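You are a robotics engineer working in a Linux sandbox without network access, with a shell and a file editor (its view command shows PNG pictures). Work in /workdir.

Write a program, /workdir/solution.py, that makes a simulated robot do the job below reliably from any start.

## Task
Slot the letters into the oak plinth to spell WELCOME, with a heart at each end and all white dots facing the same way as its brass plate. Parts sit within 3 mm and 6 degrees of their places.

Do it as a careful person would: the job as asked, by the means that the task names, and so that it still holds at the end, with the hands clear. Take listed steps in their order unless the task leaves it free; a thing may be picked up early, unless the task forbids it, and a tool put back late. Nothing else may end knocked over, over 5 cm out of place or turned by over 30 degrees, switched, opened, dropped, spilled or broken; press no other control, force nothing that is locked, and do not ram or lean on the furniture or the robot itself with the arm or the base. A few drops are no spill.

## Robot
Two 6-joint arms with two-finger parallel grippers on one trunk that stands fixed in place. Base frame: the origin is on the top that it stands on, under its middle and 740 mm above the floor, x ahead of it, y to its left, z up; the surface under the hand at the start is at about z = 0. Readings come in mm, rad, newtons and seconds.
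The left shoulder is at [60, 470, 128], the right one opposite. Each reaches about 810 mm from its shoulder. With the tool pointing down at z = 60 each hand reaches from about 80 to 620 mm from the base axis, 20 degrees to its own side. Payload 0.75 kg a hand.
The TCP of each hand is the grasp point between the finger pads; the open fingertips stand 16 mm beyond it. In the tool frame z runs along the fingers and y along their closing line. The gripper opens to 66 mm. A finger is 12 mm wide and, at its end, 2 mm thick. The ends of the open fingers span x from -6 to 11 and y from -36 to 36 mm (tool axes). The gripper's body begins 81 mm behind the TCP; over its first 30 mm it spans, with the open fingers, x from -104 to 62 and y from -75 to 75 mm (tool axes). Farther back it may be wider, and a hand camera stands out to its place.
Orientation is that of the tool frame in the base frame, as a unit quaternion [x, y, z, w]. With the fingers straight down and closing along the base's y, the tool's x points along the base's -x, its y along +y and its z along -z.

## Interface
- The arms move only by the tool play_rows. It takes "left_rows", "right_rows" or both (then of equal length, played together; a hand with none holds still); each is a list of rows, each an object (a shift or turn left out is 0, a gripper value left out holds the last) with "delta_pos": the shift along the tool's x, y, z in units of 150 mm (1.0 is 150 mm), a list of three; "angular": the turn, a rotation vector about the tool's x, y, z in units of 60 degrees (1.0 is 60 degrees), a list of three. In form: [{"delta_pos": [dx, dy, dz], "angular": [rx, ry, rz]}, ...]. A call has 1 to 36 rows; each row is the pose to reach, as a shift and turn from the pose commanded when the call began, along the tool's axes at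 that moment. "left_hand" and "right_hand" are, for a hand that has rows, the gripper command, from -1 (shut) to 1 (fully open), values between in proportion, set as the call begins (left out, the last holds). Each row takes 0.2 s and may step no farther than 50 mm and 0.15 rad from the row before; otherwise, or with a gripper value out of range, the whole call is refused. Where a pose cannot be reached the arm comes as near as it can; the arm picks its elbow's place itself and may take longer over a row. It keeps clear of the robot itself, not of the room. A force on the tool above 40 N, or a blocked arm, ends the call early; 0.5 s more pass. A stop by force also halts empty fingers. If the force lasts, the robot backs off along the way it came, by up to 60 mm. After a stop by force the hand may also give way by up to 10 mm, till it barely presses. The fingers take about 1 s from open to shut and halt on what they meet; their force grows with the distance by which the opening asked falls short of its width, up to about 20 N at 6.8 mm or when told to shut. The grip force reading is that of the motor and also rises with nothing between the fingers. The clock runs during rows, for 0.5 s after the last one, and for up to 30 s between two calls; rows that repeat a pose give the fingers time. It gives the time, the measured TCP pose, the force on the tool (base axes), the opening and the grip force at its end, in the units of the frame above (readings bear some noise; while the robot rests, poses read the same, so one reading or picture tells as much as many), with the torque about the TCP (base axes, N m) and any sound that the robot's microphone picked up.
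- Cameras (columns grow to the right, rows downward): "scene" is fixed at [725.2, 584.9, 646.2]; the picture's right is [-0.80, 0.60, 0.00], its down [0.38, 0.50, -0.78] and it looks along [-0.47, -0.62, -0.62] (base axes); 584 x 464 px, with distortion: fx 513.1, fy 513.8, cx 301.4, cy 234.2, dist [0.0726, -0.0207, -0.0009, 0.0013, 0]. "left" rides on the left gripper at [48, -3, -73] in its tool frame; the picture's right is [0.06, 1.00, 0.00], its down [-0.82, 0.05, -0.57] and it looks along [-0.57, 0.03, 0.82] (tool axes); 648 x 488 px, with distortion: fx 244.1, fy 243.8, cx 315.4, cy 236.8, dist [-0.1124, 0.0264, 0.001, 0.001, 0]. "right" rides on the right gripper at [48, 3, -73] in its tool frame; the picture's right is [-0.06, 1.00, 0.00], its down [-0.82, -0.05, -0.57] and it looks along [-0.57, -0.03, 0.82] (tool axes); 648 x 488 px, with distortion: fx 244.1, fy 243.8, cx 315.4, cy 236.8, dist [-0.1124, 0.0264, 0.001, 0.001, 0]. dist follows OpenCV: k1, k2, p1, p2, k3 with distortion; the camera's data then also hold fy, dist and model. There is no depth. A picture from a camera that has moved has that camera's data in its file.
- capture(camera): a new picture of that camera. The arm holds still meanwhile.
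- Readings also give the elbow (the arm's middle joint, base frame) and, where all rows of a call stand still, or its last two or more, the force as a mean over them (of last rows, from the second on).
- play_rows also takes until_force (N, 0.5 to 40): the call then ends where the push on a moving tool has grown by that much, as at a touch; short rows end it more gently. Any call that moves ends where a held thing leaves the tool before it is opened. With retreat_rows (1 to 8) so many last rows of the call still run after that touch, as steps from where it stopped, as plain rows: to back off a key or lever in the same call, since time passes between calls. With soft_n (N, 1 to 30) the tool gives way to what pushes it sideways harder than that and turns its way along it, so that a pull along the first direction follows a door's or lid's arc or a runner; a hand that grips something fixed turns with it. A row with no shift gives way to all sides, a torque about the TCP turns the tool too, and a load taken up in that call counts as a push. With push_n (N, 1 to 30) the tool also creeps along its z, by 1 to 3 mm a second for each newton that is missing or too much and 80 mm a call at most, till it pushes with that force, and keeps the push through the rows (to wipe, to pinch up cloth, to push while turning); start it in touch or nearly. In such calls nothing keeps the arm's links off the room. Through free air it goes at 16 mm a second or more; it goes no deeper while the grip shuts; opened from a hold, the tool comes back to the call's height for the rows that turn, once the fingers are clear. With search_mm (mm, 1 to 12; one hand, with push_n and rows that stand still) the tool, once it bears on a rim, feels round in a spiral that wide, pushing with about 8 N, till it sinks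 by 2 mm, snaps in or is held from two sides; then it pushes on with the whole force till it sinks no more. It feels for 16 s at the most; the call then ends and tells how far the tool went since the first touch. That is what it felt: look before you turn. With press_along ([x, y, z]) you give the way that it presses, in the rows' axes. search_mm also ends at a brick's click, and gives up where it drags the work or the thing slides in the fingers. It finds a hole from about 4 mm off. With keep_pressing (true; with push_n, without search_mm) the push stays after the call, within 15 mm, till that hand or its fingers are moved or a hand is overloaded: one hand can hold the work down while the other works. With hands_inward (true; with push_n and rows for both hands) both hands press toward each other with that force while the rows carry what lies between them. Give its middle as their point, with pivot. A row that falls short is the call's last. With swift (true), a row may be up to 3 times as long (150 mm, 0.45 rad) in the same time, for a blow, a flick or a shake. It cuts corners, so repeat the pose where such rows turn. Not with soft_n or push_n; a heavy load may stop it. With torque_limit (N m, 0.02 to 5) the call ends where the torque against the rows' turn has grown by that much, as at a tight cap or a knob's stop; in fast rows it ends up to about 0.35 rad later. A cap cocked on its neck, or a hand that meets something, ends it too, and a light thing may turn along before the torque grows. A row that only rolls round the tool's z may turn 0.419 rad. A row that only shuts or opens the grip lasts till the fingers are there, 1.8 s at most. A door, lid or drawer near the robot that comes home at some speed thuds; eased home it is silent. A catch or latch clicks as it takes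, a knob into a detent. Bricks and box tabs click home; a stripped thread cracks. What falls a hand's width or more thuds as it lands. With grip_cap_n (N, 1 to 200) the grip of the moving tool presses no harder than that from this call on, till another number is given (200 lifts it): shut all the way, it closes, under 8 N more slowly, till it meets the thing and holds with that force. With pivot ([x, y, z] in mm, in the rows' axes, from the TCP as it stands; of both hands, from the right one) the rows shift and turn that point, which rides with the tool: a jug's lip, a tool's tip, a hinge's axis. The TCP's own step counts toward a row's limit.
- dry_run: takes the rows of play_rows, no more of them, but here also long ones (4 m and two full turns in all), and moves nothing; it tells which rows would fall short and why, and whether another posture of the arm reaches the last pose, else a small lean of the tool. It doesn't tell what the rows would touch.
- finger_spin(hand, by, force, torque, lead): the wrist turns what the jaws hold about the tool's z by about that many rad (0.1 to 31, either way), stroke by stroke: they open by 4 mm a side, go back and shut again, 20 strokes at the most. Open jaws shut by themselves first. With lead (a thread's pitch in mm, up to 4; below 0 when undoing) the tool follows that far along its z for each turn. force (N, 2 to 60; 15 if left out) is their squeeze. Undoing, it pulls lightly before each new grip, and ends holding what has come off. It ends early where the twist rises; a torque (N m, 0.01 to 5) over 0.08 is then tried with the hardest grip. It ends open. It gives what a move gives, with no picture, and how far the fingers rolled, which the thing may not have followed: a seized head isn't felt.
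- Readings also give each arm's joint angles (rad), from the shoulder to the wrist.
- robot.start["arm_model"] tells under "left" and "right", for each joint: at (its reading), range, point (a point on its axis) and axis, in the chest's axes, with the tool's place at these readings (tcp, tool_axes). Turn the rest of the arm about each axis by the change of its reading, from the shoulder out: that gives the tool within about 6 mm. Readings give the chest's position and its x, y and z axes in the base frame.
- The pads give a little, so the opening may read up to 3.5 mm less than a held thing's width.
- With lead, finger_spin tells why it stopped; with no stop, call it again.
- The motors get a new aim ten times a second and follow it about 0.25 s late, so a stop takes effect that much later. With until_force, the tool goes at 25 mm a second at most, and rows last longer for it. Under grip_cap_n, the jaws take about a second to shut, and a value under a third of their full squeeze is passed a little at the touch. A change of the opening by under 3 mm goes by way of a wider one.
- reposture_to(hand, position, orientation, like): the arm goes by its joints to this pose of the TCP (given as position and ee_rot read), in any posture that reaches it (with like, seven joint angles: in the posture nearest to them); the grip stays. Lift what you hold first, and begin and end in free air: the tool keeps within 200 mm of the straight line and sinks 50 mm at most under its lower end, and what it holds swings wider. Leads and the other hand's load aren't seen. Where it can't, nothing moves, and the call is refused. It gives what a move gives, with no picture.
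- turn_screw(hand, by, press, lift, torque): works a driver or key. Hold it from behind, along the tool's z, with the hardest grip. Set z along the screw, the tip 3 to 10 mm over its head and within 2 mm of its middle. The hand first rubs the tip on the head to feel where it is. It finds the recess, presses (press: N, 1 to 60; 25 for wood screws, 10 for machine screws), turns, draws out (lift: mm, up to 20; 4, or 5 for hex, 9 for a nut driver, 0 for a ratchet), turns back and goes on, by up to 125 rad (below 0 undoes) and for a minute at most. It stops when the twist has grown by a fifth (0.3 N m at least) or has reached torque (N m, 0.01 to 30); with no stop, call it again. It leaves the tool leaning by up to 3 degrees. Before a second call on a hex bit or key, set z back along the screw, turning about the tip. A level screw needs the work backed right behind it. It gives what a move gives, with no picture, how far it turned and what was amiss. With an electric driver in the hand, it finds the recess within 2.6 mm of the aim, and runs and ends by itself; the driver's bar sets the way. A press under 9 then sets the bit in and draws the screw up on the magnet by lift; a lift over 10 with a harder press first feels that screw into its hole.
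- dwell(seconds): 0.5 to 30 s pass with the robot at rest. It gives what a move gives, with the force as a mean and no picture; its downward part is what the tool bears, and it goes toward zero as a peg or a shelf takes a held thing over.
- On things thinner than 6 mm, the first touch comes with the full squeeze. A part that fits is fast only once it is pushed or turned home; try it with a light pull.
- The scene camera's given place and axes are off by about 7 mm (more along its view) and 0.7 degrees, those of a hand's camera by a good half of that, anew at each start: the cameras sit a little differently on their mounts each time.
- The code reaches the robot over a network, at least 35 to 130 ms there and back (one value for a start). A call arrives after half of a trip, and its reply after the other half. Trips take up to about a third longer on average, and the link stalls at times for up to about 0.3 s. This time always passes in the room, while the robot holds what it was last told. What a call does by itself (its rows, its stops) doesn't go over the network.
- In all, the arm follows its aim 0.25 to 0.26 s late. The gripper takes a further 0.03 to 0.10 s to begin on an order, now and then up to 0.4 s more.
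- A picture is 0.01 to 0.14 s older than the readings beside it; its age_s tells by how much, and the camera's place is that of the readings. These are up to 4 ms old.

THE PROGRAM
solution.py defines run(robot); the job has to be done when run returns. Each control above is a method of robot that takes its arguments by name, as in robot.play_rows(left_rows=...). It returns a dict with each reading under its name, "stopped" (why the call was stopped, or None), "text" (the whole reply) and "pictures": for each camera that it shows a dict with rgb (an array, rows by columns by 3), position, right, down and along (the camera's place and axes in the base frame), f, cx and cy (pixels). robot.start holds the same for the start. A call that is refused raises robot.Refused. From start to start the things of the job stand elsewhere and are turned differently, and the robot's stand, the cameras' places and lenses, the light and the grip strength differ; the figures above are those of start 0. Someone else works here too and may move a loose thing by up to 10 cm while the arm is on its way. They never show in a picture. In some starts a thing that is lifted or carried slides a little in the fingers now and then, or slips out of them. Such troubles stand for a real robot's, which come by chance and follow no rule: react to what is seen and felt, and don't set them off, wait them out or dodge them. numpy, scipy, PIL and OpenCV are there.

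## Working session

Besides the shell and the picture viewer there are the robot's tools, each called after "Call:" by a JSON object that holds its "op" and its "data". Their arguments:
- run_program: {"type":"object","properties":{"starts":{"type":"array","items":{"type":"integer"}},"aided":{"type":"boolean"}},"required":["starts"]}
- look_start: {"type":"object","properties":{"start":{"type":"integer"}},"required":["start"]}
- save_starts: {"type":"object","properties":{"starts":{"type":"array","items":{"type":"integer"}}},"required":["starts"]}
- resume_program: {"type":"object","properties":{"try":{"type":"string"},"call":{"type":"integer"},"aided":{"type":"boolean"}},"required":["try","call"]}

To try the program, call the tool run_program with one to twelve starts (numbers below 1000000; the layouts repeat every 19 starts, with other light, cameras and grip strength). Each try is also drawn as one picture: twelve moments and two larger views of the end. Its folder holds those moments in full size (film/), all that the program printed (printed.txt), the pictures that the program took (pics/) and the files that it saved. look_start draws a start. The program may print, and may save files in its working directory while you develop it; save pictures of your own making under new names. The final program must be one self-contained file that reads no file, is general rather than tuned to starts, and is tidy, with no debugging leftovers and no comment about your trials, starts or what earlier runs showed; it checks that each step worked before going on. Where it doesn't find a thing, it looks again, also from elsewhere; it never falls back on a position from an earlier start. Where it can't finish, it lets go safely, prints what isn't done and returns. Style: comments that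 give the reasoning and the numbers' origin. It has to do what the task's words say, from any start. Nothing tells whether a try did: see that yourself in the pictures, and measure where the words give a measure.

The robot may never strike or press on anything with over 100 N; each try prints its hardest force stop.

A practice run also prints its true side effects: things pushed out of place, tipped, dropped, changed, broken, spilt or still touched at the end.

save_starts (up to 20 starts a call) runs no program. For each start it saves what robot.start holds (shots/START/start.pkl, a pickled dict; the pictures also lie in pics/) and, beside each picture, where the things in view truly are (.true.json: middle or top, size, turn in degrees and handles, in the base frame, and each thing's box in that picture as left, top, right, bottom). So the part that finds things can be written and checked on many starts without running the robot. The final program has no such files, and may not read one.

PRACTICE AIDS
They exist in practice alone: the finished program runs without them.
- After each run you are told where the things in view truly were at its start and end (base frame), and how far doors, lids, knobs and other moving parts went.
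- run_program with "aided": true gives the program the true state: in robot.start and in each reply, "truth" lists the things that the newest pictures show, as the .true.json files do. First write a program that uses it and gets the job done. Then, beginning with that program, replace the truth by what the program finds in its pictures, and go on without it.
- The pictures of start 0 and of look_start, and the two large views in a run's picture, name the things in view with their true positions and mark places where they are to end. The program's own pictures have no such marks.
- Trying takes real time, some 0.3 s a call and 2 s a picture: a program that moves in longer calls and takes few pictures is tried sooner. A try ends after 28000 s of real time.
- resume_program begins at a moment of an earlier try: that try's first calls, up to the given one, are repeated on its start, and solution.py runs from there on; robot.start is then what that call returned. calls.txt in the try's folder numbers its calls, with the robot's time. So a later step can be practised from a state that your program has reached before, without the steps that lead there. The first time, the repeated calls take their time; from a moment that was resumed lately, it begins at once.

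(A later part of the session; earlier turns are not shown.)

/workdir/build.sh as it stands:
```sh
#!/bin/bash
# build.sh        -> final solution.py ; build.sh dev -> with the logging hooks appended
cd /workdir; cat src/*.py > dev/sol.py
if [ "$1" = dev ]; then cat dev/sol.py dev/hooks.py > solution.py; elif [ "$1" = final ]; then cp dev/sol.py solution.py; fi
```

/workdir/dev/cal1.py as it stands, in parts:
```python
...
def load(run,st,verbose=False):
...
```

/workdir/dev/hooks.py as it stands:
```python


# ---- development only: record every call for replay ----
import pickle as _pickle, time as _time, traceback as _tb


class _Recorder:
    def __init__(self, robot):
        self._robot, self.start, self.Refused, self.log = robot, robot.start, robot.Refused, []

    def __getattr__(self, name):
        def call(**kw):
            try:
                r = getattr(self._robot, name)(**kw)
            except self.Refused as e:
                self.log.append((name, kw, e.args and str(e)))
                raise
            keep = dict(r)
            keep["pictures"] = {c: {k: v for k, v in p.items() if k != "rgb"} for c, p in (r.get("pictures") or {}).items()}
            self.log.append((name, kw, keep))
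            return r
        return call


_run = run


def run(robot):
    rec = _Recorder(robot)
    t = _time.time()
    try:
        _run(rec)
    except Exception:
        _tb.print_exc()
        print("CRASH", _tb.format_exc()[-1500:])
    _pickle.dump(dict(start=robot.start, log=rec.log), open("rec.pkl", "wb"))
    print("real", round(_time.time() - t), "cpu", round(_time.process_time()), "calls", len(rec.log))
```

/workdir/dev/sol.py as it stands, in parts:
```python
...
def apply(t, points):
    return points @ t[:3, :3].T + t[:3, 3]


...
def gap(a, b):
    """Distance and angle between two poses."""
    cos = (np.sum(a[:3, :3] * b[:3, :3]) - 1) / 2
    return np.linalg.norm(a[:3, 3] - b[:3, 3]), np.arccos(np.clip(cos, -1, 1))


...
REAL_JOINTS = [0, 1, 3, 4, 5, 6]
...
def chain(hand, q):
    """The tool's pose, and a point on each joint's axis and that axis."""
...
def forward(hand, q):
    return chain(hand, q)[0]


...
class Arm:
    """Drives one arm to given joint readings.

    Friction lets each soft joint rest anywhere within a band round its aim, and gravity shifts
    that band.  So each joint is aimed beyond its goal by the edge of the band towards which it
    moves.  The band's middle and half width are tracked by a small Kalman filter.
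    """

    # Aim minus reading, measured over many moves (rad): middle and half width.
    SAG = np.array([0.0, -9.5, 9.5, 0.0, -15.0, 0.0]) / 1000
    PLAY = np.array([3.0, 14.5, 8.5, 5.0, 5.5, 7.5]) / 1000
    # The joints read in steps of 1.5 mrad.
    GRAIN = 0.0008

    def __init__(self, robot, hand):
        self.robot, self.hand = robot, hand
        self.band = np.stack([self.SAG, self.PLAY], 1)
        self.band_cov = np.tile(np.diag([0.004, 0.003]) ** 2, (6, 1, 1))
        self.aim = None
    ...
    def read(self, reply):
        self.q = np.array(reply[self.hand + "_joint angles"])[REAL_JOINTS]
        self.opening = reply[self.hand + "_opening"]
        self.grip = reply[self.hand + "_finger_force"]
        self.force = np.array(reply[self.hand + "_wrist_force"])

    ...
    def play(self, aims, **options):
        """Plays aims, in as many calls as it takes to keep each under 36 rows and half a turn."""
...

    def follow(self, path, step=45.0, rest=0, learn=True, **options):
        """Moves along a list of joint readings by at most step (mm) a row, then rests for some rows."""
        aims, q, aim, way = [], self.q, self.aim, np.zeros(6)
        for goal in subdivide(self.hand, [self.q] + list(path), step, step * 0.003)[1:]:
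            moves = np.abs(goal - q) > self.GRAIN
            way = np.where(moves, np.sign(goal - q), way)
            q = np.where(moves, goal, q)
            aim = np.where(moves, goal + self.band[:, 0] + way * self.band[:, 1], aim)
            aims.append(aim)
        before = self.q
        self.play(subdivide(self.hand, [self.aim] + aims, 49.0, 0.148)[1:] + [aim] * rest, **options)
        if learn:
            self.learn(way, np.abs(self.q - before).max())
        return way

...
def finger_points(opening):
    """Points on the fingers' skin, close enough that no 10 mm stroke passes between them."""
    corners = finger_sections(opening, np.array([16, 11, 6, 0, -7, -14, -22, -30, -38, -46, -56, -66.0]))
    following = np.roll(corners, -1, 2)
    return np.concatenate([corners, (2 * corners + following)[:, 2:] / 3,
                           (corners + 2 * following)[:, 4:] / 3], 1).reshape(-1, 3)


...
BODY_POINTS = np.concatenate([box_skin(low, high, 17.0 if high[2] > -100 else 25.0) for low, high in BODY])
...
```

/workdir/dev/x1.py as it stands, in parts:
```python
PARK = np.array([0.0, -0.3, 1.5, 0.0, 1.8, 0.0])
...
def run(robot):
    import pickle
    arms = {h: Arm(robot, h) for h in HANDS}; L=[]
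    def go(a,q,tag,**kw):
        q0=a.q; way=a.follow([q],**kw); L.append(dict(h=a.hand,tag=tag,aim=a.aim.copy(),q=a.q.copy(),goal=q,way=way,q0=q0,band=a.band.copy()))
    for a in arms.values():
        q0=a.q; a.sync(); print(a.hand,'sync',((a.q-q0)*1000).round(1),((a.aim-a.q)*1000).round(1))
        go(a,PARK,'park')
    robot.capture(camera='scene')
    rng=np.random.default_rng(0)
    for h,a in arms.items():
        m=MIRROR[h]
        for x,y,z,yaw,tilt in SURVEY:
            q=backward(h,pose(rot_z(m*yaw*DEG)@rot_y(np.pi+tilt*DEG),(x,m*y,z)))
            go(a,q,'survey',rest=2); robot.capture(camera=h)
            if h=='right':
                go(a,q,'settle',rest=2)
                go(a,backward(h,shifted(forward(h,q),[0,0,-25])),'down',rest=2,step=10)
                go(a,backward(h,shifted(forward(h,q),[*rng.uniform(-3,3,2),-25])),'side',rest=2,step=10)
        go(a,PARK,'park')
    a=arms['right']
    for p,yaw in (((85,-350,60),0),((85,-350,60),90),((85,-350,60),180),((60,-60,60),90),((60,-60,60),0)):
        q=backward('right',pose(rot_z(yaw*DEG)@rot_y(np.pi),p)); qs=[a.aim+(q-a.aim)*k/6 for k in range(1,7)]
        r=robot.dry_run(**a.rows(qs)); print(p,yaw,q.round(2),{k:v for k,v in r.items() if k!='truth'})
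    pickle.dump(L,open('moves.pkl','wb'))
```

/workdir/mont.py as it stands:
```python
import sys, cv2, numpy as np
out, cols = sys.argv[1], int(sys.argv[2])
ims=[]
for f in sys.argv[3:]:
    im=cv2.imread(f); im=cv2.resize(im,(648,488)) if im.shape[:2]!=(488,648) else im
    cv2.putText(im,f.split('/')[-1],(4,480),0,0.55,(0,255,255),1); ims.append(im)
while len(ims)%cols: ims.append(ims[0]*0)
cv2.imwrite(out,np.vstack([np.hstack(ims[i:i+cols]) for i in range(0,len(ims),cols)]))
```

```bash
cd /workdir; head -36 runs/009_start1/printed.txt; python - <<'EOF'
import pickle
D=pickle.load(open('runs/009_start1/rec.pkl','rb')); print(D['log'][-1][2]['text'][:700]); print(D['log'][0][2]['text'][:300])
EOF
```

```text
pre      aim [ 560.8 -456.8  205.4] d [-0.1 -0.8 -8.8] [  3. -11. -12.  -2.   5.   0.] [5.2, -0.4, 3.7]
zero     aim [ 560.8 -456.8  205.4] d [-0.1 -0.6 -9.1] [  3. -11. -12.  -2.   5.   0.] [5.4, -1.2, 3.4]
zero     aim [ 560.8 -456.8  205.4] d [-0.2 -0.6 -9.3] [  3. -11. -14.  -2.   5.   0.] [4.7, -0.8, 2.6]
zero     aim [ 560.8 -456.8  205.4] d [-0.4 -0.6 -9.4] [  1. -11. -14.  -2.   5.   0.] [4.3, 0.0, 2.2]
zero     aim [ 560.8 -456.8  205.4] d [-0.4 -0.5 -9.6] [  1. -11. -16.  -2.   7.   0.] [4.1, -0.2, 1.6]
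zero     aim [ 560.8 -456.8  205.4] d [-0.5 -0.5 -9.7] [  1. -11. -16.  -2.   7.   0.] [3.2, 0.3, 1.9]
zero     aim [ 560.8 -456.8  205.4] d [-0.5 -0.4 -9.9] [  1. -11. -16.  -2.   7.   0.] [2.4, -0.2, 2.1]
dwell    aim [ 560.8 -456.8  205.4] d [-0.4 -0.2 -9.9] [  1. -11. -16.  -2.   7.   0.] [2.2, -0.1, 1.2]
dwell    aim [ 560.8 -456.8  205.4] d [ -0.5  -0.1 -10.1] [  1. -11. -18.  -2.   7.   0.] [2.3, -0.1, 2.0]
dwell    aim [ 560.8 -456.8  205.4] d [ -0.5   0.  -10.2] [  1. -11. -18.  -2.   7.   0.] [1.7, -0.3, 0.5]
0.5mm    aim [ 560.8 -456.3  205.4] d [ -0.5  -0.5 -10.3] [  2. -11. -18.  -2.   7.   0.] [1.1, -1.3, 0.9]
0.5mm    aim [ 560.8 -455.8  205.4] d [ -0.4  -0.8 -10.3] [  1. -11. -18.  -2.   7.   0.] [1.9, 0.5, 1.6]
0.5mm    aim [ 560.8 -455.3  205.4] d [ -0.4  -1.2 -10.3] [  2. -11. -18.   0.   7.   0.] [-5.9, -0.8, -3.4]
0.5mm    aim [ 560.8 -454.8  205.4] d [ -0.4  -1.3 -10.3] [  3. -11. -18.   0.   7.   0.] [1.1, -0.7, 2.0]
0.5mm    aim [ 560.7 -454.3  205.4] d [ -0.2  -1.8 -10.3] [  4. -11. -18.   0.   7.   0.] [2.5, -1.1, 1.1]
0.5mm    aim [ 560.7 -453.8  205.4] d [ -0.2  -1.8 -10.3] [  3. -11. -18.   0.   7.   0.] [-2.2, -0.6, -1.4]
0.5mm    aim [ 560.7 -453.3  205.4] d [ -0.3  -1.5 -10.4] [  4. -11. -18.   0.   7.  -2.] [-2.8, -0.2, -1.2]
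0.5mm    aim [ 560.7 -452.8  205.4] d [ -0.2  -1.6 -10.3] [  4. -11. -18.   0.   7.   2.] [-2.0, 0.8, -1.8]
0.5mm    aim [ 560.7 -452.3  205.4] d [ -0.1  -1.4 -10.4] [  3. -11. -18.   0.   7.   2.] [-1.9, -0.4, -0.7]
0.5mm    aim [ 560.7 -451.8  205.4] d [ -0.1  -1.8 -10.4] [  4. -11. -18.   0.   7.   2.] [-2.0, -0.7, -0.3]
3mm      aim [ 560.5 -448.8  205.4] d [ -0.4  -2.3 -10.1] [  6. -12. -16.  -2.   5.   2.] [-8.3, -0.3, -2.6]
3mm      aim [ 560.4 -445.8  205.4] d [ -0.5  -2.  -10.3] [  5. -11. -16.  -2.   5.   2.] [0.3, 0.3, 0.6]
3mm      aim [ 560.2 -442.8  205.4] d [ -0.2  -1.8 -10.1] [  4. -11. -16.  -2.   7.   2.] [3.8, 0.2, 1.0]
3mm      aim [ 560.1 -439.8  205.4] d [ -0.4  -1.6 -10.3] [  3. -11. -16.  -2.   7.  -2.] [0.5, -0.3, 1.1]
3mm      aim [ 559.9 -436.8  205.4] d [  0.1  -1.4 -10.5] [  4. -11. -18.   0.   9.  -2.] [4.9, 0.3, 2.3]
3mm      aim [ 559.7 -433.8  205.4] d [  0.2  -2.5 -10.6] [  7. -11. -18.  -2.   9.   0.] [-3.3, -1.4, -0.7]
3mm      aim [ 559.4 -430.8  205.4] d [ -0.6  -1.7 -10.4] [  2. -12. -16.   3.   3.   0.] [-8.0, -0.3, -2.9]
3mm      aim [ 559.2 -427.8  205.4] d [-0.9 -2.3 -9.8] [  5. -12. -14.   0.   0.   0.] [-9.5, -1.2, -4.2]
15mm     aim [ 557.7 -412.9  205.4] d [-0.7 -1.9 -9.6] [  3. -12. -14.   1.   2.   2.] [-0.6, -0.7, 0.3]
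15mm     aim [ 555.8 -398.   205.4] d [-1.  -3.4 -8.9] [  5. -12. -11.   0.  -4.   2.] [-7.2, -1.4, -2.9]
15mm     aim [ 553.4 -383.1  205.4] d [-0.9 -2.1 -8.8] [  2. -12. -11.   3.  -4.   2.] [-5.7, -0.4, -2.5]
15mm     aim [ 550.6 -368.4  205.4] d [-0.8 -1.7 -8.2] [  3. -12.  -9.   3.  -4.  -2.] [-10.5, -2.4, -4.0]
15mm     aim [ 547.3 -353.7  205.4] d [-0.6 -0.9 -6.9] [  1. -12.  -4.   1.  -7.  -2.] [-10.9, -2.1, -4.2]
15mm     aim [ 543.6 -339.1  205.4] d [-0.6 -1.1 -6.9] [  1. -12.  -4.   1.  -7.  -2.] [-0.5, 0.0, 0.7]
15mm     aim [ 539.4 -324.7  205.4] d [ 0.1 -1.5 -7. ] [  2. -12.  -4.   1.  -5.   0.] [1.9, 0.2, 1.7]
15mm     aim [ 534.9 -310.4  205.4] d [ 0.  -1.3 -7.1] [  2. -12.  -4.   1.  -4.   0.] [-5.2, -2.3, -1.2]
clock: 69.3
left_position: [326.1, 139.0, 220.8]
left_ee_rot: [0.0, 1.0, 0.005, -0.004]
left_wrist_force: [-0.1, 0.4, 0.2]
left_moment: [-0.03, 0.04, -0.03]
left_opening: 65.9
left_finger_force: 0.1
left_joint angles: [0.894, 0.236, 0.0, 1.286, 0.0, 1.634, 0.892]
left_elbow: [140.0, 369.8, 405.8]
right_position: [494.5, -715.8, 193.4]
right_ee_rot: [0.227, 0.974, 0.01, -0.009]
right_wrist_force: [4.8, -2.7, 1.9]
right_moment: [0.09, 0.08, 0.0]
right_opening: 65.9
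right_finger_force: 0.1
right_joint angles: [-0.52, 0.543, 0.0, 0.897, 0.014, 1.726, -0.061]
right_elbow: [239.0, -573.2, 354.1]
right joints allow a turn about the tool's z of: [2.967, -2.967]
chest position: [-0.1, 0.1, 128.0]
che
clock: 0.8
left_position: [325.9, 139.2, 220.9]
left_ee_rot: [0.0, 1.0, 0.004, -0.004]
left_wrist_force: [-1.8, 2.5, -1.9]
left_moment: [-0.12, -0.12, 0.0]
left_opening: 65.9
left_finger_force: 0.0
left_joint angles: [0.894, 0.232, 0.0, 1.292, 0.0, 1.63, 0.892]
left_elbow: [139.9, 370.9, 406.0]
righ
```

```bash
cd /workdir; python - <<'EOF'
s=open('src/25_arm.py').read()
a=s.index("    def follow("); 
s=s[:a]+'''    def follow(self, path, step=45.0, learn=True, **options):
        """Moves along a list of joint readings, by at most step (mm) a row."""
        aims, q, way = [self.aim], self.q, np.zeros(6)
        for goal in subdivide(self.hand, [self.q] + list(path), 10.0)[1:]:
            moves = np.abs(goal - q) > self.GRAIN
            way = np.where(moves, np.sign(goal - q), way)
            # A joint that turns back crosses its band before it moves.
            lead = self.band[:, 0] + way * self.band[:, 1]
            aims += [np.where(moves, q + lead, aims[-1]), np.where(moves, goal + lead, aims[-1])]
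            q = np.where(moves, goal, q)
        before = self.q
        self.play(paced(self.hand, aims, step), **options)
        if learn:
            self.learn(way, np.abs(self.q - before).max())
        return way

    def learn(self, way, travel):
        for j in np.flatnonzero(way):
            cov, seen = self.band_cov[j], np.array([1.0, way[j]])
            cov += np.diag([0.003, 0.001]) ** 2 * (travel + 0.05)
            gain = cov @ seen / (seen @ cov @ seen + 0.002 ** 2)
            self.band[j] += gain * np.clip(self.aim[j] - self.q[j] - seen @ self.band[j], -0.01, 0.01)
            cov -= np.outer(gain, seen @ cov)


def lengths(hand, path):
    """The steps of a joint path in mm.  A row may go 50 mm or 0.15 rad, so a rad counts as 330 mm."""
    tools = [forward(hand, q) for q in path]
    steps = np.array([gap(a, b) for a, b in zip(tools, tools[1:])]) * [1, 330]
    return np.maximum(steps.max(1), 200 * np.abs(np.diff(path, axis=0)).max(1))


def subdivide(hand, path, step):
    """Fills a joint path in with points about step (mm) apart."""
    out = [path[0]]
    for a, b in zip(path, path[1:]):
        count = int(lengths(hand, np.linspace(a, b, 5)).sum() / step) + 1
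        out += list(np.linspace(a, b, count + 1)[1:])
    return out


def paced(hand, path, step):
    """Rows along a joint path.  They shorten to 2 mm at its end, as the arm stops wide of a long row."""
    along = np.r_[0, np.cumsum(lengths(hand, path) + 1e-9)]
    left = [0.0]
    while left[-1] < along[-1]:
        left.append(left[-1] + min(step, 2 + 0.45 * left[-1]))
    marks = along[-1] * (1 - np.array(left[-2::-1]) / left[-1])
    return list(np.array([np.interp(marks, along, joint) for joint in np.transpose(path)]).T)


'''
s=s.replace("[0.0, -9.5, 9.5, 0.0, -15.0, 0.0]","[0.0, -20.0, -6.0, 2.0, 0.0, 0.0]").replace("[3.0, 14.5, 8.5, 5.0, 5.5, 7.5]","[3.0, 17.0, 7.0, 4.0, 4.0, 4.0]")
open('src/25_arm.py','w').write(s)
s=open('dev/x1.py').read()
a=s.index("            go(a,q,'survey'"); b=s.index("    pickle.dump")
s=s[:a]+"            go(a,q,'survey'); robot.capture(camera=h)\n        go(a,PARK,'park')\n"+s[b:]
s=s.replace("; print(a.hand,'sync',((a.q-q0)*1000).round(1),((a.aim-a.q)*1000).round(1))","")
open('dev/x1.py','w').write(s)
EOF
./build.sh; cat dev/sol.py dev/x1.py dev/hooks.py > solution.py
```

```text
(no output)
```

Call:
{"op": "run_program", "data": {"starts": [19,21,22,23,24,25,26,29,30,33], "aided": true}}

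```text
start 19: the program ran to its end; ended at 104 s after 47 calls; force stops 0; side effects: none; picture: runs/010_start19/film.png
truly, at the start (base frame, mm): oak plinth middle [509.0, -91.0, 15.0], turned 80.0 degrees; dotted heart middle [209.0, -197.0, 31.0], turned 31.0 degrees; dotted double-you letter middle [225.0, 197.0, 40.0], turned -56.0 degrees; dotted ee letter middle [231.0, -345.0, 40.0], turned 146.0 degrees; dotted ell letter middle [306.0, 171.0, 40.0], turned -160.0 degrees; dotted cee letter middle [299.0, -166.0, 40.0], turned 160.0 degrees; dotted oh letter middle [239.0, -53.0, 40.0], turned -132.0 degrees; dotted em letter middle [516.0, -433.0, 40.0], turned 71.0 degrees; dotted ee letter middle [460.0, 292.0, 40.0], turned 36.0 degrees; dotted heart middle [264.0, 91.0, 31.0], turned -152.0 degrees; letter holder middle [385.0, 135.0, 10.0], turned 90.0 degrees; dotted tee letter middle [385.0, -215.0, 46.0], turned 90.0 degrees; letter holder middle [385.0, -295.0, 10.0], turned 90.0 degrees
truly, at the end (base frame, mm): oak plinth middle [509.0, -91.0, 15.0], turned 80.0 degrees; dotted heart middle [209.0, -197.0, 31.0], turned 31.0 degrees; dotted double-you letter middle [225.0, 197.0, 40.0], turned -56.0 degrees; dotted ee letter middle [231.0, -345.0, 40.0], turned 146.0 degrees; dotted ell letter middle [306.0, 171.0, 40.0], turned -160.0 degrees; dotted cee letter middle [299.0, -166.0, 40.0], turned 160.0 degrees; dotted oh letter middle [239.0, -53.0, 40.0], turned -132.0 degrees; dotted em letter middle [516.0, -433.0, 40.0], turned 71.0 degrees; dotted ee letter middle [460.0, 292.0, 40.0], turned 36.0 degrees; dotted heart middle [264.0, 91.0, 31.0], turned -152.0 degrees; letter holder middle [385.0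, -295.0, 10.0], turned 90.0 degrees; dotted tee letter middle [385.0, -215.0, 46.0], turned 90.0 degrees
real 288 cpu 2 calls 47

start 21: the program ran to its end; ended at 50 s after 24 calls; force stops 0; side effects: none; picture: runs/010_start21/film.png
truly, at the start (base frame, mm): oak plinth middle [506.0, -70.0, 15.0], turned -96.0 degrees; dotted heart middle [244.0, -197.0, 31.0], turned 138.0 degrees; dotted double-you letter middle [218.0, 272.0, 40.0], turned -165.0 degrees; dotted ee letter middle [241.0, -350.0, 40.0], turned 173.0 degrees; dotted ell letter middle [240.0, 204.0, 40.0], turned 166.0 degrees; dotted cee letter middle [290.0, -89.0, 40.0], turned 25.0 degrees; dotted oh letter middle [395.0, -14.0, 46.0], turned 97.0 degrees; dotted em letter middle [469.0, -422.0, 40.0], turned -126.0 degrees; dotted ee letter middle [303.0, 406.0, 40.0], turned -56.0 degrees; dotted heart middle [231.0, 44.0, 31.0], turned 136.0 degrees; dotted tee letter middle [335.0, -215.0, 46.0], turned 90.0 degrees; letter holder middle [376.0, 145.0, 10.0], turned 97.0 degrees; letter holder middle [335.0, -295.0, 10.0], turned 90.0 degrees
truly, at the end (base frame, mm): oak plinth middle [506.0, -70.0, 15.0], turned -96.0 degrees; dotted heart middle [244.0, -197.0, 31.0], turned 138.0 degrees; dotted double-you letter middle [218.0, 272.0, 40.0], turned -165.0 degrees; dotted ee letter middle [241.0, -350.0, 40.0], turned 173.0 degrees; dotted ell letter middle [240.0, 204.0, 40.0], turned 166.0 degrees; dotted cee letter middle [290.0, -89.0, 40.0], turned 25.0 degrees; dotted oh letter middle [395.0, -14.0, 46.0], turned 97.0 degrees; dotted em letter middle [469.0, -422.0, 40.0], turned -126.0 degrees; dotted ee letter middle [303.0, 406.0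, 40.0], turned -56.0 degrees; dotted heart middle [231.0, 44.0, 31.0], turned 136.0 degrees; letter holder middle [335.0, -295.0, 10.0], turned 90.0 degrees; dotted tee letter middle [335.0, -215.0, 46.0], turned 90.0 degrees
Traceback (most recent call last):
  File "solution.py", line 1005, in run
    _run(rec)
    ~~~~^^^^^
  File "solution.py", line 971, in run
    go(a,q,'survey'); robot.capture(camera=h)
    ~~^^^^^^^^^^^^^^
  File "solution.py", line 961, in go
    q0=a.q; way=a.follow([q],**kw); L.append(dict(h=a.hand,tag=tag,aim=a.aim.copy(),q=a.q.copy(),goal=q,way=way,q0=q0,band=a.band.copy()))
                ~~~~~~~~^^^^^^^^^^
  File "solution.py", line 226, in follow
    self.play(paced(self.hand, aims, step), **options)
    ~~~~~~~~~^^^^^^^^^^^^^^^^^^^^^^^^^^^^^^^^^^^^^^^^^
  File "solution.py", line 212, in play
    raise Stopped(reply["stopped"])
<run_path>.Stopped: stopped in row 8 (right hand): the arm was blocked; the commanded pose is now the measured one
CRASH Traceback (most recent call last):
  File "solution.py", line 1005, in run
    _run(rec)
    ~~~~^^^^^
  File "solution.py", line 971, in run
    go(a,q,'survey'); robot.capture(camera=h)
    ~~^^^^^^^^^^^^^^
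  File "solution.py", line 961, in go
    q0=a.q; way=a.follow([q],**kw); L.append(dict(h=a.hand,tag=tag,aim=a.aim.copy(),q=a.q.copy(),goal=q,way=way,q0=q0,band=a.band.copy()))
                ~~~~~~~~^^^^^^^^^^
  File "solution.py", line 226, in follow
    self.play(paced(self.hand, aims, step), **options)
    ~~~~~~~~~^^^^^^^^^^^^^^^^^^^^^^^^^^^^^^^^^^^^^^^^^
  File "solution.py", line 212, in play
    raise Stopped(reply["stopped"])
<run_path>.Stopped: stopped in row 8 (right hand): the arm was blocked; the commanded pose is now the measured one

real 40 cpu 1 calls 24

start 22: the program ran to its end; ended at 105 s after 47 calls; force stops 0; side effects: none; picture: runs/010_start22/film.png
truly, at the start (base frame, mm): oak plinth middle [437.0, -124.0, 15.0], turned 97.0 degrees; dotted heart middle [117.0, -193.0, 31.0], turned -161.0 degrees; dotted double-you letter middle [401.0, 197.0, 40.0], turned -75.0 degrees; dotted ee letter middle [374.0, -435.0, 9.0], turned 63.0 degrees; dotted ell letter middle [82.0, 58.0, 40.0], turned 75.0 degrees; dotted cee letter middle [285.0, -185.0, 46.0], turned 90.0 degrees; dotted oh letter middle [192.0, -57.0, 23.0], turned 175.0 degrees; dotted em letter middle [175.0, -328.0, 40.0], turned -157.0 degrees; dotted ee letter middle [215.0, 262.0, 9.0], turned -115.0 degrees; dotted heart middle [126.0, -96.0, 31.0], turned 43.0 degrees; letter holder middle [295.0, 96.0, 10.0], turned 87.0 degrees; dotted tee letter middle [285.0, -265.0, 46.0], turned 90.0 degrees; letter holder middle [285.0, -345.0, 10.0], turned 90.0 degrees
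truly, at the end (base frame, mm): oak plinth middle [437.0, -124.0, 15.0], turned 97.0 degrees; dotted heart middle [117.0, -193.0, 31.0], turned -161.0 degrees; dotted double-you letter middle [401.0, 197.0, 40.0], turned -75.0 degrees; dotted ee letter middle [374.0, -435.0, 9.0], turned 63.0 degrees; dotted ell letter middle [82.0, 58.0, 40.0], turned 75.0 degrees; dotted cee letter middle [285.0, -185.0, 46.0], turned 90.0 degrees; dotted oh letter middle [192.0, -57.0, 23.0], turned 175.0 degrees; dotted em letter middle [175.0, -328.0, 40.0], turned -157.0 degrees; dotted ee letter middle [215.0, 262.0, 9.0], turned -115.0 degrees; dotted heart middle [126.0, -96.0, 31.0], turned 43.0 degrees; letter holder middle [285.0, -345.0, 10.0], turned 90.0 degrees; dotted tee letter middle [285.0, -265.0, 46.0], turned 90.0 degrees
real 120 cpu 1 calls 47

start 23: the program ran to its end; ended at 35 s after 16 calls; force stops 0; side effects: none; picture: runs/010_start23/film.png
truly, at the start (base frame, mm): oak plinth middle [448.0, -32.0, 15.0], turned 88.0 degrees; dotted heart middle [201.0, -185.0, 31.0], turned 135.0 degrees; dotted double-you letter middle [203.0, 251.0, 40.0], turned 104.0 degrees; dotted ee letter middle [222.0, -354.0, 40.0], turned 36.0 degrees; dotted ell letter middle [191.0, 115.0, 40.0], turned -127.0 degrees; dotted cee letter middle [188.0, -121.0, 40.0], turned 113.0 degrees; dotted oh letter middle [192.0, 33.0, 23.0], turned -14.0 degrees; dotted em letter middle [155.0, -286.0, 40.0], turned 81.0 degrees; dotted ee letter middle [475.0, 304.0, 40.0], turned -142.0 degrees; dotted heart middle [362.0, 79.0, 31.0], turned 39.0 degrees; dotted tee letter middle [285.0, -165.0, 46.0], turned 90.0 degrees; letter holder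 middle [285.0, -245.0, 10.0], turned 90.0 degrees; letter holder middle [285.0, 185.0, 10.0], turned 90.0 degrees
truly, at the end (base frame, mm): oak plinth middle [448.0, -32.0, 15.0], turned 88.0 degrees; dotted heart middle [201.0, -185.0, 31.0], turned 135.0 degrees; dotted double-you letter middle [203.0, 251.0, 40.0], turned 104.0 degrees; dotted ee letter middle [222.0, -354.0, 40.0], turned 36.0 degrees; dotted ell letter middle [191.0, 115.0, 40.0], turned -127.0 degrees; dotted cee letter middle [188.0, -121.0, 40.0], turned 113.0 degrees; dotted oh letter middle [192.0, 33.0, 23.0], turned -14.0 degrees; dotted em letter middle [155.0, -286.0, 40.0], turned 81.0 degrees; dotted ee letter middle [475.0, 304.0, 40.0], turned -142.0 degrees; dotted heart middle [362.0, 79.0, 31.0], turned 39.0 degrees; letter holder middle [285.0, -245.0, 10.0], turned 90.0 degrees; dotted tee letter middle [285.0, -165.0, 46.0], turned 90.0 degrees; letter holder middle [285.0, 185.0, 10.0], turned 90.0 degrees
Traceback (most recent call last):
  File "solution.py", line 1005, in run
    _run(rec)
    ~~~~^^^^^
  File "solution.py", line 971, in run
    go(a,q,'survey'); robot.capture(camera=h)
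    ~~^^^^^^^^^^^^^^
  File "solution.py", line 961, in go
    q0=a.q; way=a.follow([q],**kw); L.append(dict(h=a.hand,tag=tag,aim=a.aim.copy(),q=a.q.copy(),goal=q,way=way,q0=q0,band=a.band.copy()))
                ~~~~~~~~^^^^^^^^^^
  File "solution.py", line 226, in follow
    self.play(paced(self.hand, aims, step), **options)
    ~~~~~~~~~^^^^^^^^^^^^^^^^^^^^^^^^^^^^^^^^^^^^^^^^^
  File "solution.py", line 212, in play
    raise Stopped(reply["stopped"])
<run_path>.Stopped: stopped in row 12 (right hand): the arm was blocked (upper arm on something outside); the commanded pose is now the measured one
CRASH Traceback (most recent call last):
  File "solution.py", line 1005, in run
    _run(rec)
    ~~~~^^^^^
  File "solution.py", line 971, in run
    go(a,q,'survey'); robot.capture(camera=h)
    ~~^^^^^^^^^^^^^^
  File "solution.py", line 961, in go
    q0=a.q; way=a.follow([q],**kw); L.append(dict(h=a.hand,tag=tag,aim=a.aim.copy(),q=a.q.copy(),goal=q,way=way,q0=q0,band=a.band.copy()))
                ~~~~~~~~^^^^^^^^^^
  File "solution.py", line 226, in follow
    self.play(paced(self.hand, aims, step), **options)
    ~~~~~~~~~^^^^^^^^^^^^^^^^^^^^^^^^^^^^^^^^^^^^^^^^^
  File "solution.py", line 212, in play
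    raise Stopped(reply["stopped"])
<run_path>.Stopped: stopped in row 12 (right hand): the arm was blocked (upper arm on something outside); the commanded pose is now the measured one

real 33 cpu 1 calls 16

start 24: the program ran to its end; ended at 104 s after 47 calls; force stops 0; side effects: none; picture: runs/010_start24/film.png
truly, at the start (base frame, mm): oak plinth middle [558.0, -175.0, 15.0], turned 109.0 degrees; dotted heart middle [272.0, -347.0, 31.0], turned -13.0 degrees; dotted double-you letter middle [493.0, 254.0, 25.0], turned 177.0 degrees; dotted ee letter middle [312.0, -497.0, 22.0], turned -131.0 degrees; dotted ell letter middle [305.0, 129.0, 9.0], turned -106.0 degrees; dotted cee letter middle [316.0, -270.0, 40.0], turned -145.0 degrees; dotted oh letter middle [333.0, -44.0, 40.0], turned 113.0 degrees; dotted em letter middle [236.0, -508.0, 40.0], turned -173.0 degrees; dotted ee letter middle [248.0, 199.0, 40.0], turned 131.0 degrees; dotted heart middle [395.0, 9.0, 37.0], turned 91.0 degrees; letter holder middle [394.0, 89.0, 10.0], turned 91.0 degrees; dotted tee letter middle [393.0, -277.0, 46.0], turned 90.0 degrees; letter holder middle [393.0, -357.0, 10.0], turned 90.0 degrees
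truly, at the end (base frame, mm): oak plinth middle [558.0, -175.0, 15.0], turned 109.0 degrees; dotted heart middle [272.0, -347.0, 31.0], turned -13.0 degrees; dotted double-you letter middle [493.0, 254.0, 25.0], turned 177.0 degrees; dotted ee letter middle [312.0, -497.0, 22.0], turned -131.0 degrees; dotted ell letter middle [305.0, 129.0, 9.0], turned -106.0 degrees; dotted cee letter middle [316.0, -270.0, 40.0], turned -145.0 degrees; dotted oh letter middle [333.0, -44.0, 40.0], turned 113.0 degrees; dotted em letter middle [236.0, -508.0, 40.0], turned -173.0 degrees; dotted ee letter middle [248.0, 199.0, 40.0], turned 131.0 degrees; dotted heart middle [395.0, 9.0, 37.0], turned 91.0 degrees; letter holder middle [393.0, -357.0, 10.0], turned 90.0 degrees; dotted tee letter middle [393.0, -277.0, 46.0], turned 90.0 degrees
real 283 cpu 2 calls 47

start 25: the program ran to its end; ended at 103 s after 47 calls; force stops 0; side effects: none; picture: runs/010_start25/film.png
truly, at the start (base frame, mm): oak plinth middle [511.0, -150.0, 15.0], turned 92.0 degrees; dotted heart middle [278.0, -281.0, 31.0], turned 66.0 degrees; dotted double-you letter middle [518.0, 220.0, 40.0], turned -6.0 degrees; dotted ee letter middle [229.0, -322.0, 40.0], turned -81.0 degrees; dotted ell letter middle [151.0, 27.0, 40.0], turned -94.0 degrees; dotted cee letter middle [301.0, -202.0, 40.0], turned -142.0 degrees; dotted oh letter middle [334.0, -28.0, 40.0], turned 91.0 degrees; dotted em letter middle [234.0, -528.0, 40.0], turned -73.0 degrees; dotted ee letter middle [285.0, 243.0, 9.0], turned 58.0 degrees; dotted heart middle [265.0, -75.0, 31.0], turned 144.0 degrees; dotted tee letter middle [385.0, -265.0, 46.0], turned 90.0 degrees; letter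 holder middle [385.0, 85.0, 10.0], turned 90.0 degrees; letter holder middle [385.0, -345.0, 10.0], turned 90.0 degrees
truly, at the end (base frame, mm): oak plinth middle [511.0, -150.0, 15.0], turned 92.0 degrees; dotted heart middle [278.0, -281.0, 31.0], turned 66.0 degrees; dotted double-you letter middle [518.0, 220.0, 40.0], turned -6.0 degrees; dotted ee letter middle [229.0, -322.0, 40.0], turned -81.0 degrees; dotted ell letter middle [151.0, 27.0, 40.0], turned -94.0 degrees; dotted cee letter middle [301.0, -202.0, 40.0], turned -142.0 degrees; dotted oh letter middle [334.0, -28.0, 40.0], turned 91.0 degrees; dotted em letter middle [234.0, -528.0, 40.0], turned -73.0 degrees; dotted ee letter middle [285.0, 243.0, 9.0], turned 58.0 degrees; dotted heart middle [265.0, -75.0, 31.0], turned 144.0 degrees; letter holder middle [385.0, -345.0, 10.0], turned 90.0 degrees; dotted tee letter middle [385.0, -265.0, 46.0], turned 90.0 degrees
real 106 cpu 2 calls 47

start 26: the program ran to its end; ended at 106 s after 47 calls; force stops 0; side effects: none; picture: runs/010_start26/film.png
truly, at the start (base frame, mm): oak plinth middle [533.0, -131.0, 15.0], turned 86.0 degrees; dotted heart middle [282.0, -251.0, 31.0], turned 23.0 degrees; dotted double-you letter middle [489.0, 198.0, 40.0], turned -55.0 degrees; dotted ee letter middle [260.0, -400.0, 40.0], turned 6.0 degrees; dotted ell letter middle [287.0, 55.0, 22.0], turned -144.0 degrees; dotted cee letter middle [245.0, -78.0, 40.0], turned 87.0 degrees; dotted oh letter middle [304.0, 22.0, 40.0], turned 116.0 degrees; dotted em letter middle [208.0, -448.0, 40.0], turned -151.0 degrees; dotted ee letter middle [441.0, 356.0, 40.0], turned 133.0 degrees; dotted heart middle [449.0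, 42.0, 31.0], turned 92.0 degrees; letter holder middle [385.0, 85.0, 10.0], turned 90.0 degrees; dotted tee letter middle [385.0, -265.0, 46.0], turned 90.0 degrees; letter holder middle [385.0, -345.0, 10.0], turned 90.0 degrees
truly, at the end (base frame, mm): oak plinth middle [533.0, -131.0, 15.0], turned 86.0 degrees; dotted heart middle [282.0, -251.0, 31.0], turned 23.0 degrees; dotted double-you letter middle [489.0, 198.0, 40.0], turned -55.0 degrees; dotted ee letter middle [260.0, -400.0, 40.0], turned 6.0 degrees; dotted ell letter middle [287.0, 55.0, 22.0], turned -144.0 degrees; dotted cee letter middle [245.0, -78.0, 40.0], turned 87.0 degrees; dotted oh letter middle [304.0, 22.0, 40.0], turned 116.0 degrees; dotted em letter middle [208.0, -448.0, 40.0], turned -151.0 degrees; dotted ee letter middle [441.0, 356.0, 40.0], turned 133.0 degrees; dotted heart middle [449.0, 42.0, 31.0], turned 92.0 degrees; letter holder middle [385.0, -345.0, 10.0], turned 90.0 degrees; dotted tee letter middle [385.0, -265.0, 46.0], turned 90.0 degrees
real 112 cpu 1 calls 47

start 29: the program ran to its end; ended at 104 s after 47 calls; force stops 0; side effects: none; picture: runs/010_start29/film.png
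truly, at the start (base frame, mm): oak plinth middle [528.0, -134.0, 15.0], turned 85.0 degrees; dotted heart middle [269.0, -211.0, 31.0], turned -92.0 degrees; dotted double-you letter middle [544.0, 233.0, 40.0], turned 5.0 degrees; dotted ee letter middle [225.0, -327.0, 40.0], turned 145.0 degrees; dotted ell letter middle [450.0, 145.0, 9.0], turned -35.0 degrees; dotted cee letter middle [328.0, -224.0, 40.0], turned 79.0 degrees; dotted oh letter middle [274.0, -65.0, 40.0], turned -15.0 degrees; dotted em letter middle [268.0, -439.0, 40.0], turned 105.0 degrees; dotted ee letter middle [259.0, 271.0, 40.0], turned 148.0 degrees; dotted heart middle [333.0, -33.0, 24.0], turned -99.0 degrees; dotted tee letter middle [385.0, -265.0, 46.0], turned 90.0 degrees; letter holder middle [379.0, 65.0, 10.0], turned 88.0 degrees; letter holder middle [385.0, -345.0, 10.0], turned 90.0 degrees
truly, at the end (base frame, mm): oak plinth middle [528.0, -134.0, 15.0], turned 85.0 degrees; dotted heart middle [269.0, -211.0, 31.0], turned -92.0 degrees; dotted double-you letter middle [544.0, 233.0, 40.0], turned 5.0 degrees; dotted ee letter middle [225.0, -327.0, 40.0], turned 145.0 degrees; dotted ell letter middle [450.0, 145.0, 9.0], turned -35.0 degrees; dotted cee letter middle [328.0, -224.0, 40.0], turned 79.0 degrees; dotted oh letter middle [274.0, -65.0, 40.0], turned -15.0 degrees; dotted em letter middle [268.0, -439.0, 40.0], turned 105.0 degrees; dotted ee letter middle [259.0, 271.0, 40.0], turned 148.0 degrees; dotted heart middle [333.0, -33.0, 24.0], turned -99.0 degrees; letter holder middle [385.0, -345.0, 10.0], turned 90.0 degrees; dotted tee letter middle [385.0, -265.0, 46.0], turned 90.0 degrees
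real 278 cpu 2 calls 47

start 30: the program ran to its end; ended at 104 s after 47 calls; force stops 0; side effects: none; picture: runs/010_start30/film.png
truly, at the start (base frame, mm): oak plinth middle [491.0, -92.0, 15.0], turned 80.0 degrees; dotted heart middle [240.0, -306.0, 24.0], turned -163.0 degrees; dotted double-you letter middle [214.0, 112.0, 40.0], turned -68.0 degrees; dotted ee letter middle [547.0, -401.0, 40.0], turned 4.0 degrees; dotted ell letter middle [351.0, 155.0, 46.0], turned 90.0 degrees; dotted cee letter middle [246.0, -257.0, 9.0], turned 99.0 degrees; dotted oh letter middle [263.0, -101.0, 40.0], turned 67.0 degrees; dotted em letter middle [215.0, -453.0, 40.0], turned -74.0 degrees; dotted ee letter middle [163.0, 136.0, 40.0], turned 69.0 degrees; dotted heart middle [270.0, 16.0, 31.0], turned 157.0 degrees; dotted tee letter middle [335.0, -215.0, 46.0], turned 90.0 degrees; letter holder middle [351.0, 155.0, 10.0], turned 90.0 degrees; letter holder middle [335.0, -295.0, 10.0], turned 90.0 degrees
truly, at the end (base frame, mm): oak plinth middle [491.0, -92.0, 15.0], turned 80.0 degrees; dotted heart middle [240.0, -306.0, 24.0], turned -163.0 degrees; dotted double-you letter middle [214.0, 112.0, 40.0], turned -68.0 degrees; dotted ee letter middle [547.0, -401.0, 40.0], turned 4.0 degrees; dotted ell letter middle [351.0, 155.0, 46.0], turned 90.0 degrees; dotted cee letter middle [246.0, -257.0, 9.0], turned 99.0 degrees; dotted oh letter middle [263.0, -101.0, 40.0], turned 67.0 degrees; dotted em letter middle [215.0, -453.0, 40.0], turned -74.0 degrees; dotted ee letter middle [163.0, 136.0, 40.0], turned 69.0 degrees; dotted heart middle [270.0, 16.0, 31.0], turned 157.0 degrees; letter holder middle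 [335.0, -295.0, 10.0], turned 90.0 degrees; dotted tee letter middle [335.0, -215.0, 46.0], turned 90.0 degrees
real 285 cpu 2 calls 47

start 33: the program ran to its end; ended at 48 s after 24 calls; force stops 0; side effects: none; picture: runs/010_start33/film.png
truly, at the start (base frame, mm): oak plinth middle [396.0, -33.0, 15.0], turned 91.0 degrees; dotted heart middle [327.0, -268.0, 9.0], turned 86.0 degrees; dotted double-you letter middle [54.0, 216.0, 40.0], turned 95.0 degrees; dotted ee letter middle [181.0, -233.0, 40.0], turned 102.0 degrees; dotted ell letter middle [189.0, 164.0, 40.0], turned 165.0 degrees; dotted cee letter middle [169.0, -123.0, 40.0], turned 63.0 degrees; dotted oh letter middle [126.0, 13.0, 40.0], turned 124.0 degrees; dotted em letter middle [391.0, -411.0, 24.0], turned -4.0 degrees; dotted ee letter middle [302.0, 337.0, 40.0], turned -79.0 degrees; dotted heart middle [298.0, 124.0, 37.0], turned 99.0 degrees; dotted tee letter middle [260.0, -208.0, 46.0], turned 96.0 degrees; letter holder middle [285.0, 203.0, 10.0], turned 99.0 degrees; letter holder middle [269.0, -288.0, 10.0], turned 96.0 degrees
truly, at the end (base frame, mm): oak plinth middle [396.0, -33.0, 15.0], turned 91.0 degrees; dotted heart middle [327.0, -268.0, 9.0], turned 86.0 degrees; dotted double-you letter middle [54.0, 216.0, 40.0], turned 95.0 degrees; dotted ee letter middle [181.0, -233.0, 40.0], turned 102.0 degrees; dotted ell letter middle [189.0, 164.0, 40.0], turned 165.0 degrees; dotted cee letter middle [169.0, -123.0, 40.0], turned 63.0 degrees; dotted oh letter middle [126.0, 13.0, 40.0], turned 124.0 degrees; dotted em letter middle [391.0, -411.0, 24.0], turned -4.0 degrees; dotted ee letter middle [302.0, 337.0, 40.0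], turned -79.0 degrees; dotted heart middle [298.0, 124.0, 37.0], turned 99.0 degrees; letter holder middle [269.0, -288.0, 10.0], turned 96.0 degrees; letter holder middle [285.0, 203.0, 10.0], turned 99.0 degrees; dotted tee letter middle [260.0, -208.0, 46.0], turned 96.0 degrees
Traceback (most recent call last):
  File "solution.py", line 1005, in run
    _run(rec)
    ~~~~^^^^^
  File "solution.py", line 971, in run
    go(a,q,'survey'); robot.capture(camera=h)
    ~~^^^^^^^^^^^^^^
  File "solution.py", line 961, in go
    q0=a.q; way=a.follow([q],**kw); L.append(dict(h=a.hand,tag=tag,aim=a.aim.copy(),q=a.q.copy(),goal=q,way=way,q0=q0,band=a.band.copy()))
                ~~~~~~~~^^^^^^^^^^
  File "solution.py", line 226, in follow
    self.play(paced(self.hand, aims, step), **options)
    ~~~~~~~~~^^^^^^^^^^^^^^^^^^^^^^^^^^^^^^^^^^^^^^^^^
  File "solution.py", line 212, in play
    raise Stopped(reply["stopped"])
<run_path>.Stopped: stopped in row 5 (right hand): the arm was blocked; the commanded pose is now the measured one
CRASH Traceback (most recent call last):
  File "solution.py", line 1005, in run
    _run(rec)
    ~~~~^^^^^
  File "solution.py", line 971, in run
    go(a,q,'survey'); robot.capture(camera=h)
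    ~~^^^^^^^^^^^^^^
  File "solution.py", line 961, in go
    q0=a.q; way=a.follow([q],**kw); L.append(dict(h=a.hand,tag=tag,aim=a.aim.copy(),q=a.q.copy(),goal=q,way=way,q0=q0,band=a.band.copy()))
                ~~~~~~~~^^^^^^^^^^
  File "solution.py", line 226, in follow
    self.play(paced(self.hand, aims, step), **options)
    ~~~~~~~~~^^^^^^^^^^^^^^^^^^^^^^^^^^^^^^^^^^^^^^^^^
  File "solution.py", line 212, in play
    raise Stopped(reply["stopped"])
<run_path>.Stopped: stopped in row 5 (right hand): the arm was blocked; the commanded pose is now the measured one

real 56 cpu 1 calls 24
```

```bash
cd /workdir; python - <<'EOF'
import pickle,sys; sys.path.insert(0,'dev')
from cal1 import *
for st in (21,23,33):
    D=pickle.load(open(f'runs/010_start{st}/rec.pkl','rb')); r=D['log'][-1][2]
    q=np.array(r['right_joint angles'])[REAL_JOINTS]; T,P,_=chain('right',q); G=apply(T,np.r_[finger_points(66),BODY_POINTS])
    print(st,q,r['right_position'],r['right_elbow'],P[3],r['right_wrist_force'],G.min(0),G.max(0))
EOF
ls runs/010_start21/film; python mont.py v/a.png 3 runs/010_start21/film/$(ls runs/010_start21/film | tail -1) runs/010_start23/film/$(ls runs/010_start23/film | tail -1) runs/010_start33/film/$(ls runs/010_start33/film | tail -1) runs/010_start21/pics/000_scene.png runs/010_start23/pics/000_scene.png runs/010_start33/pics/000_scene.png
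```

```text
21 [-0.65  0.31  1.33  0.67  1.94 -2.07] [419.6, -598.4, 234.8] [177.1, -558.9, 396.0] [ 416.17 -739.64  375.53] [-5.1, 4.3, -2.1] [ 339.11 -784.25  216.93] [ 497.12 -584.21  419.28]
23 [ 1.28 -0.83  2.37 -0.46  1.45  1.35] [187.4, -353.0, 208.5] [7.0, -643.0, 375.0] [  94.54 -356.25  385.02] [1.3, -0.6, -2.3] [  49.49 -433.79  188.84] [ 235.83 -275.07  425.41]
33 [-0.41  0.65  0.9   0.7   1.97 -1.98] [524.1, -540.2, 193.0] [269.9, -560.1, 330.8] [ 546.32 -678.49  335.3 ] [-9.7, 4.1, -1.6] [ 453.11 -726.96  175.86] [ 614.99 -522.02  378.51]
00_0s.png
01_5s.png
02_5s.png
03_9s.png
04_17s.png
05_26s.png
06_26s.png
07_33s.png
08_41s.png
09_48s.png
10_48s.png
11_50s.png
```

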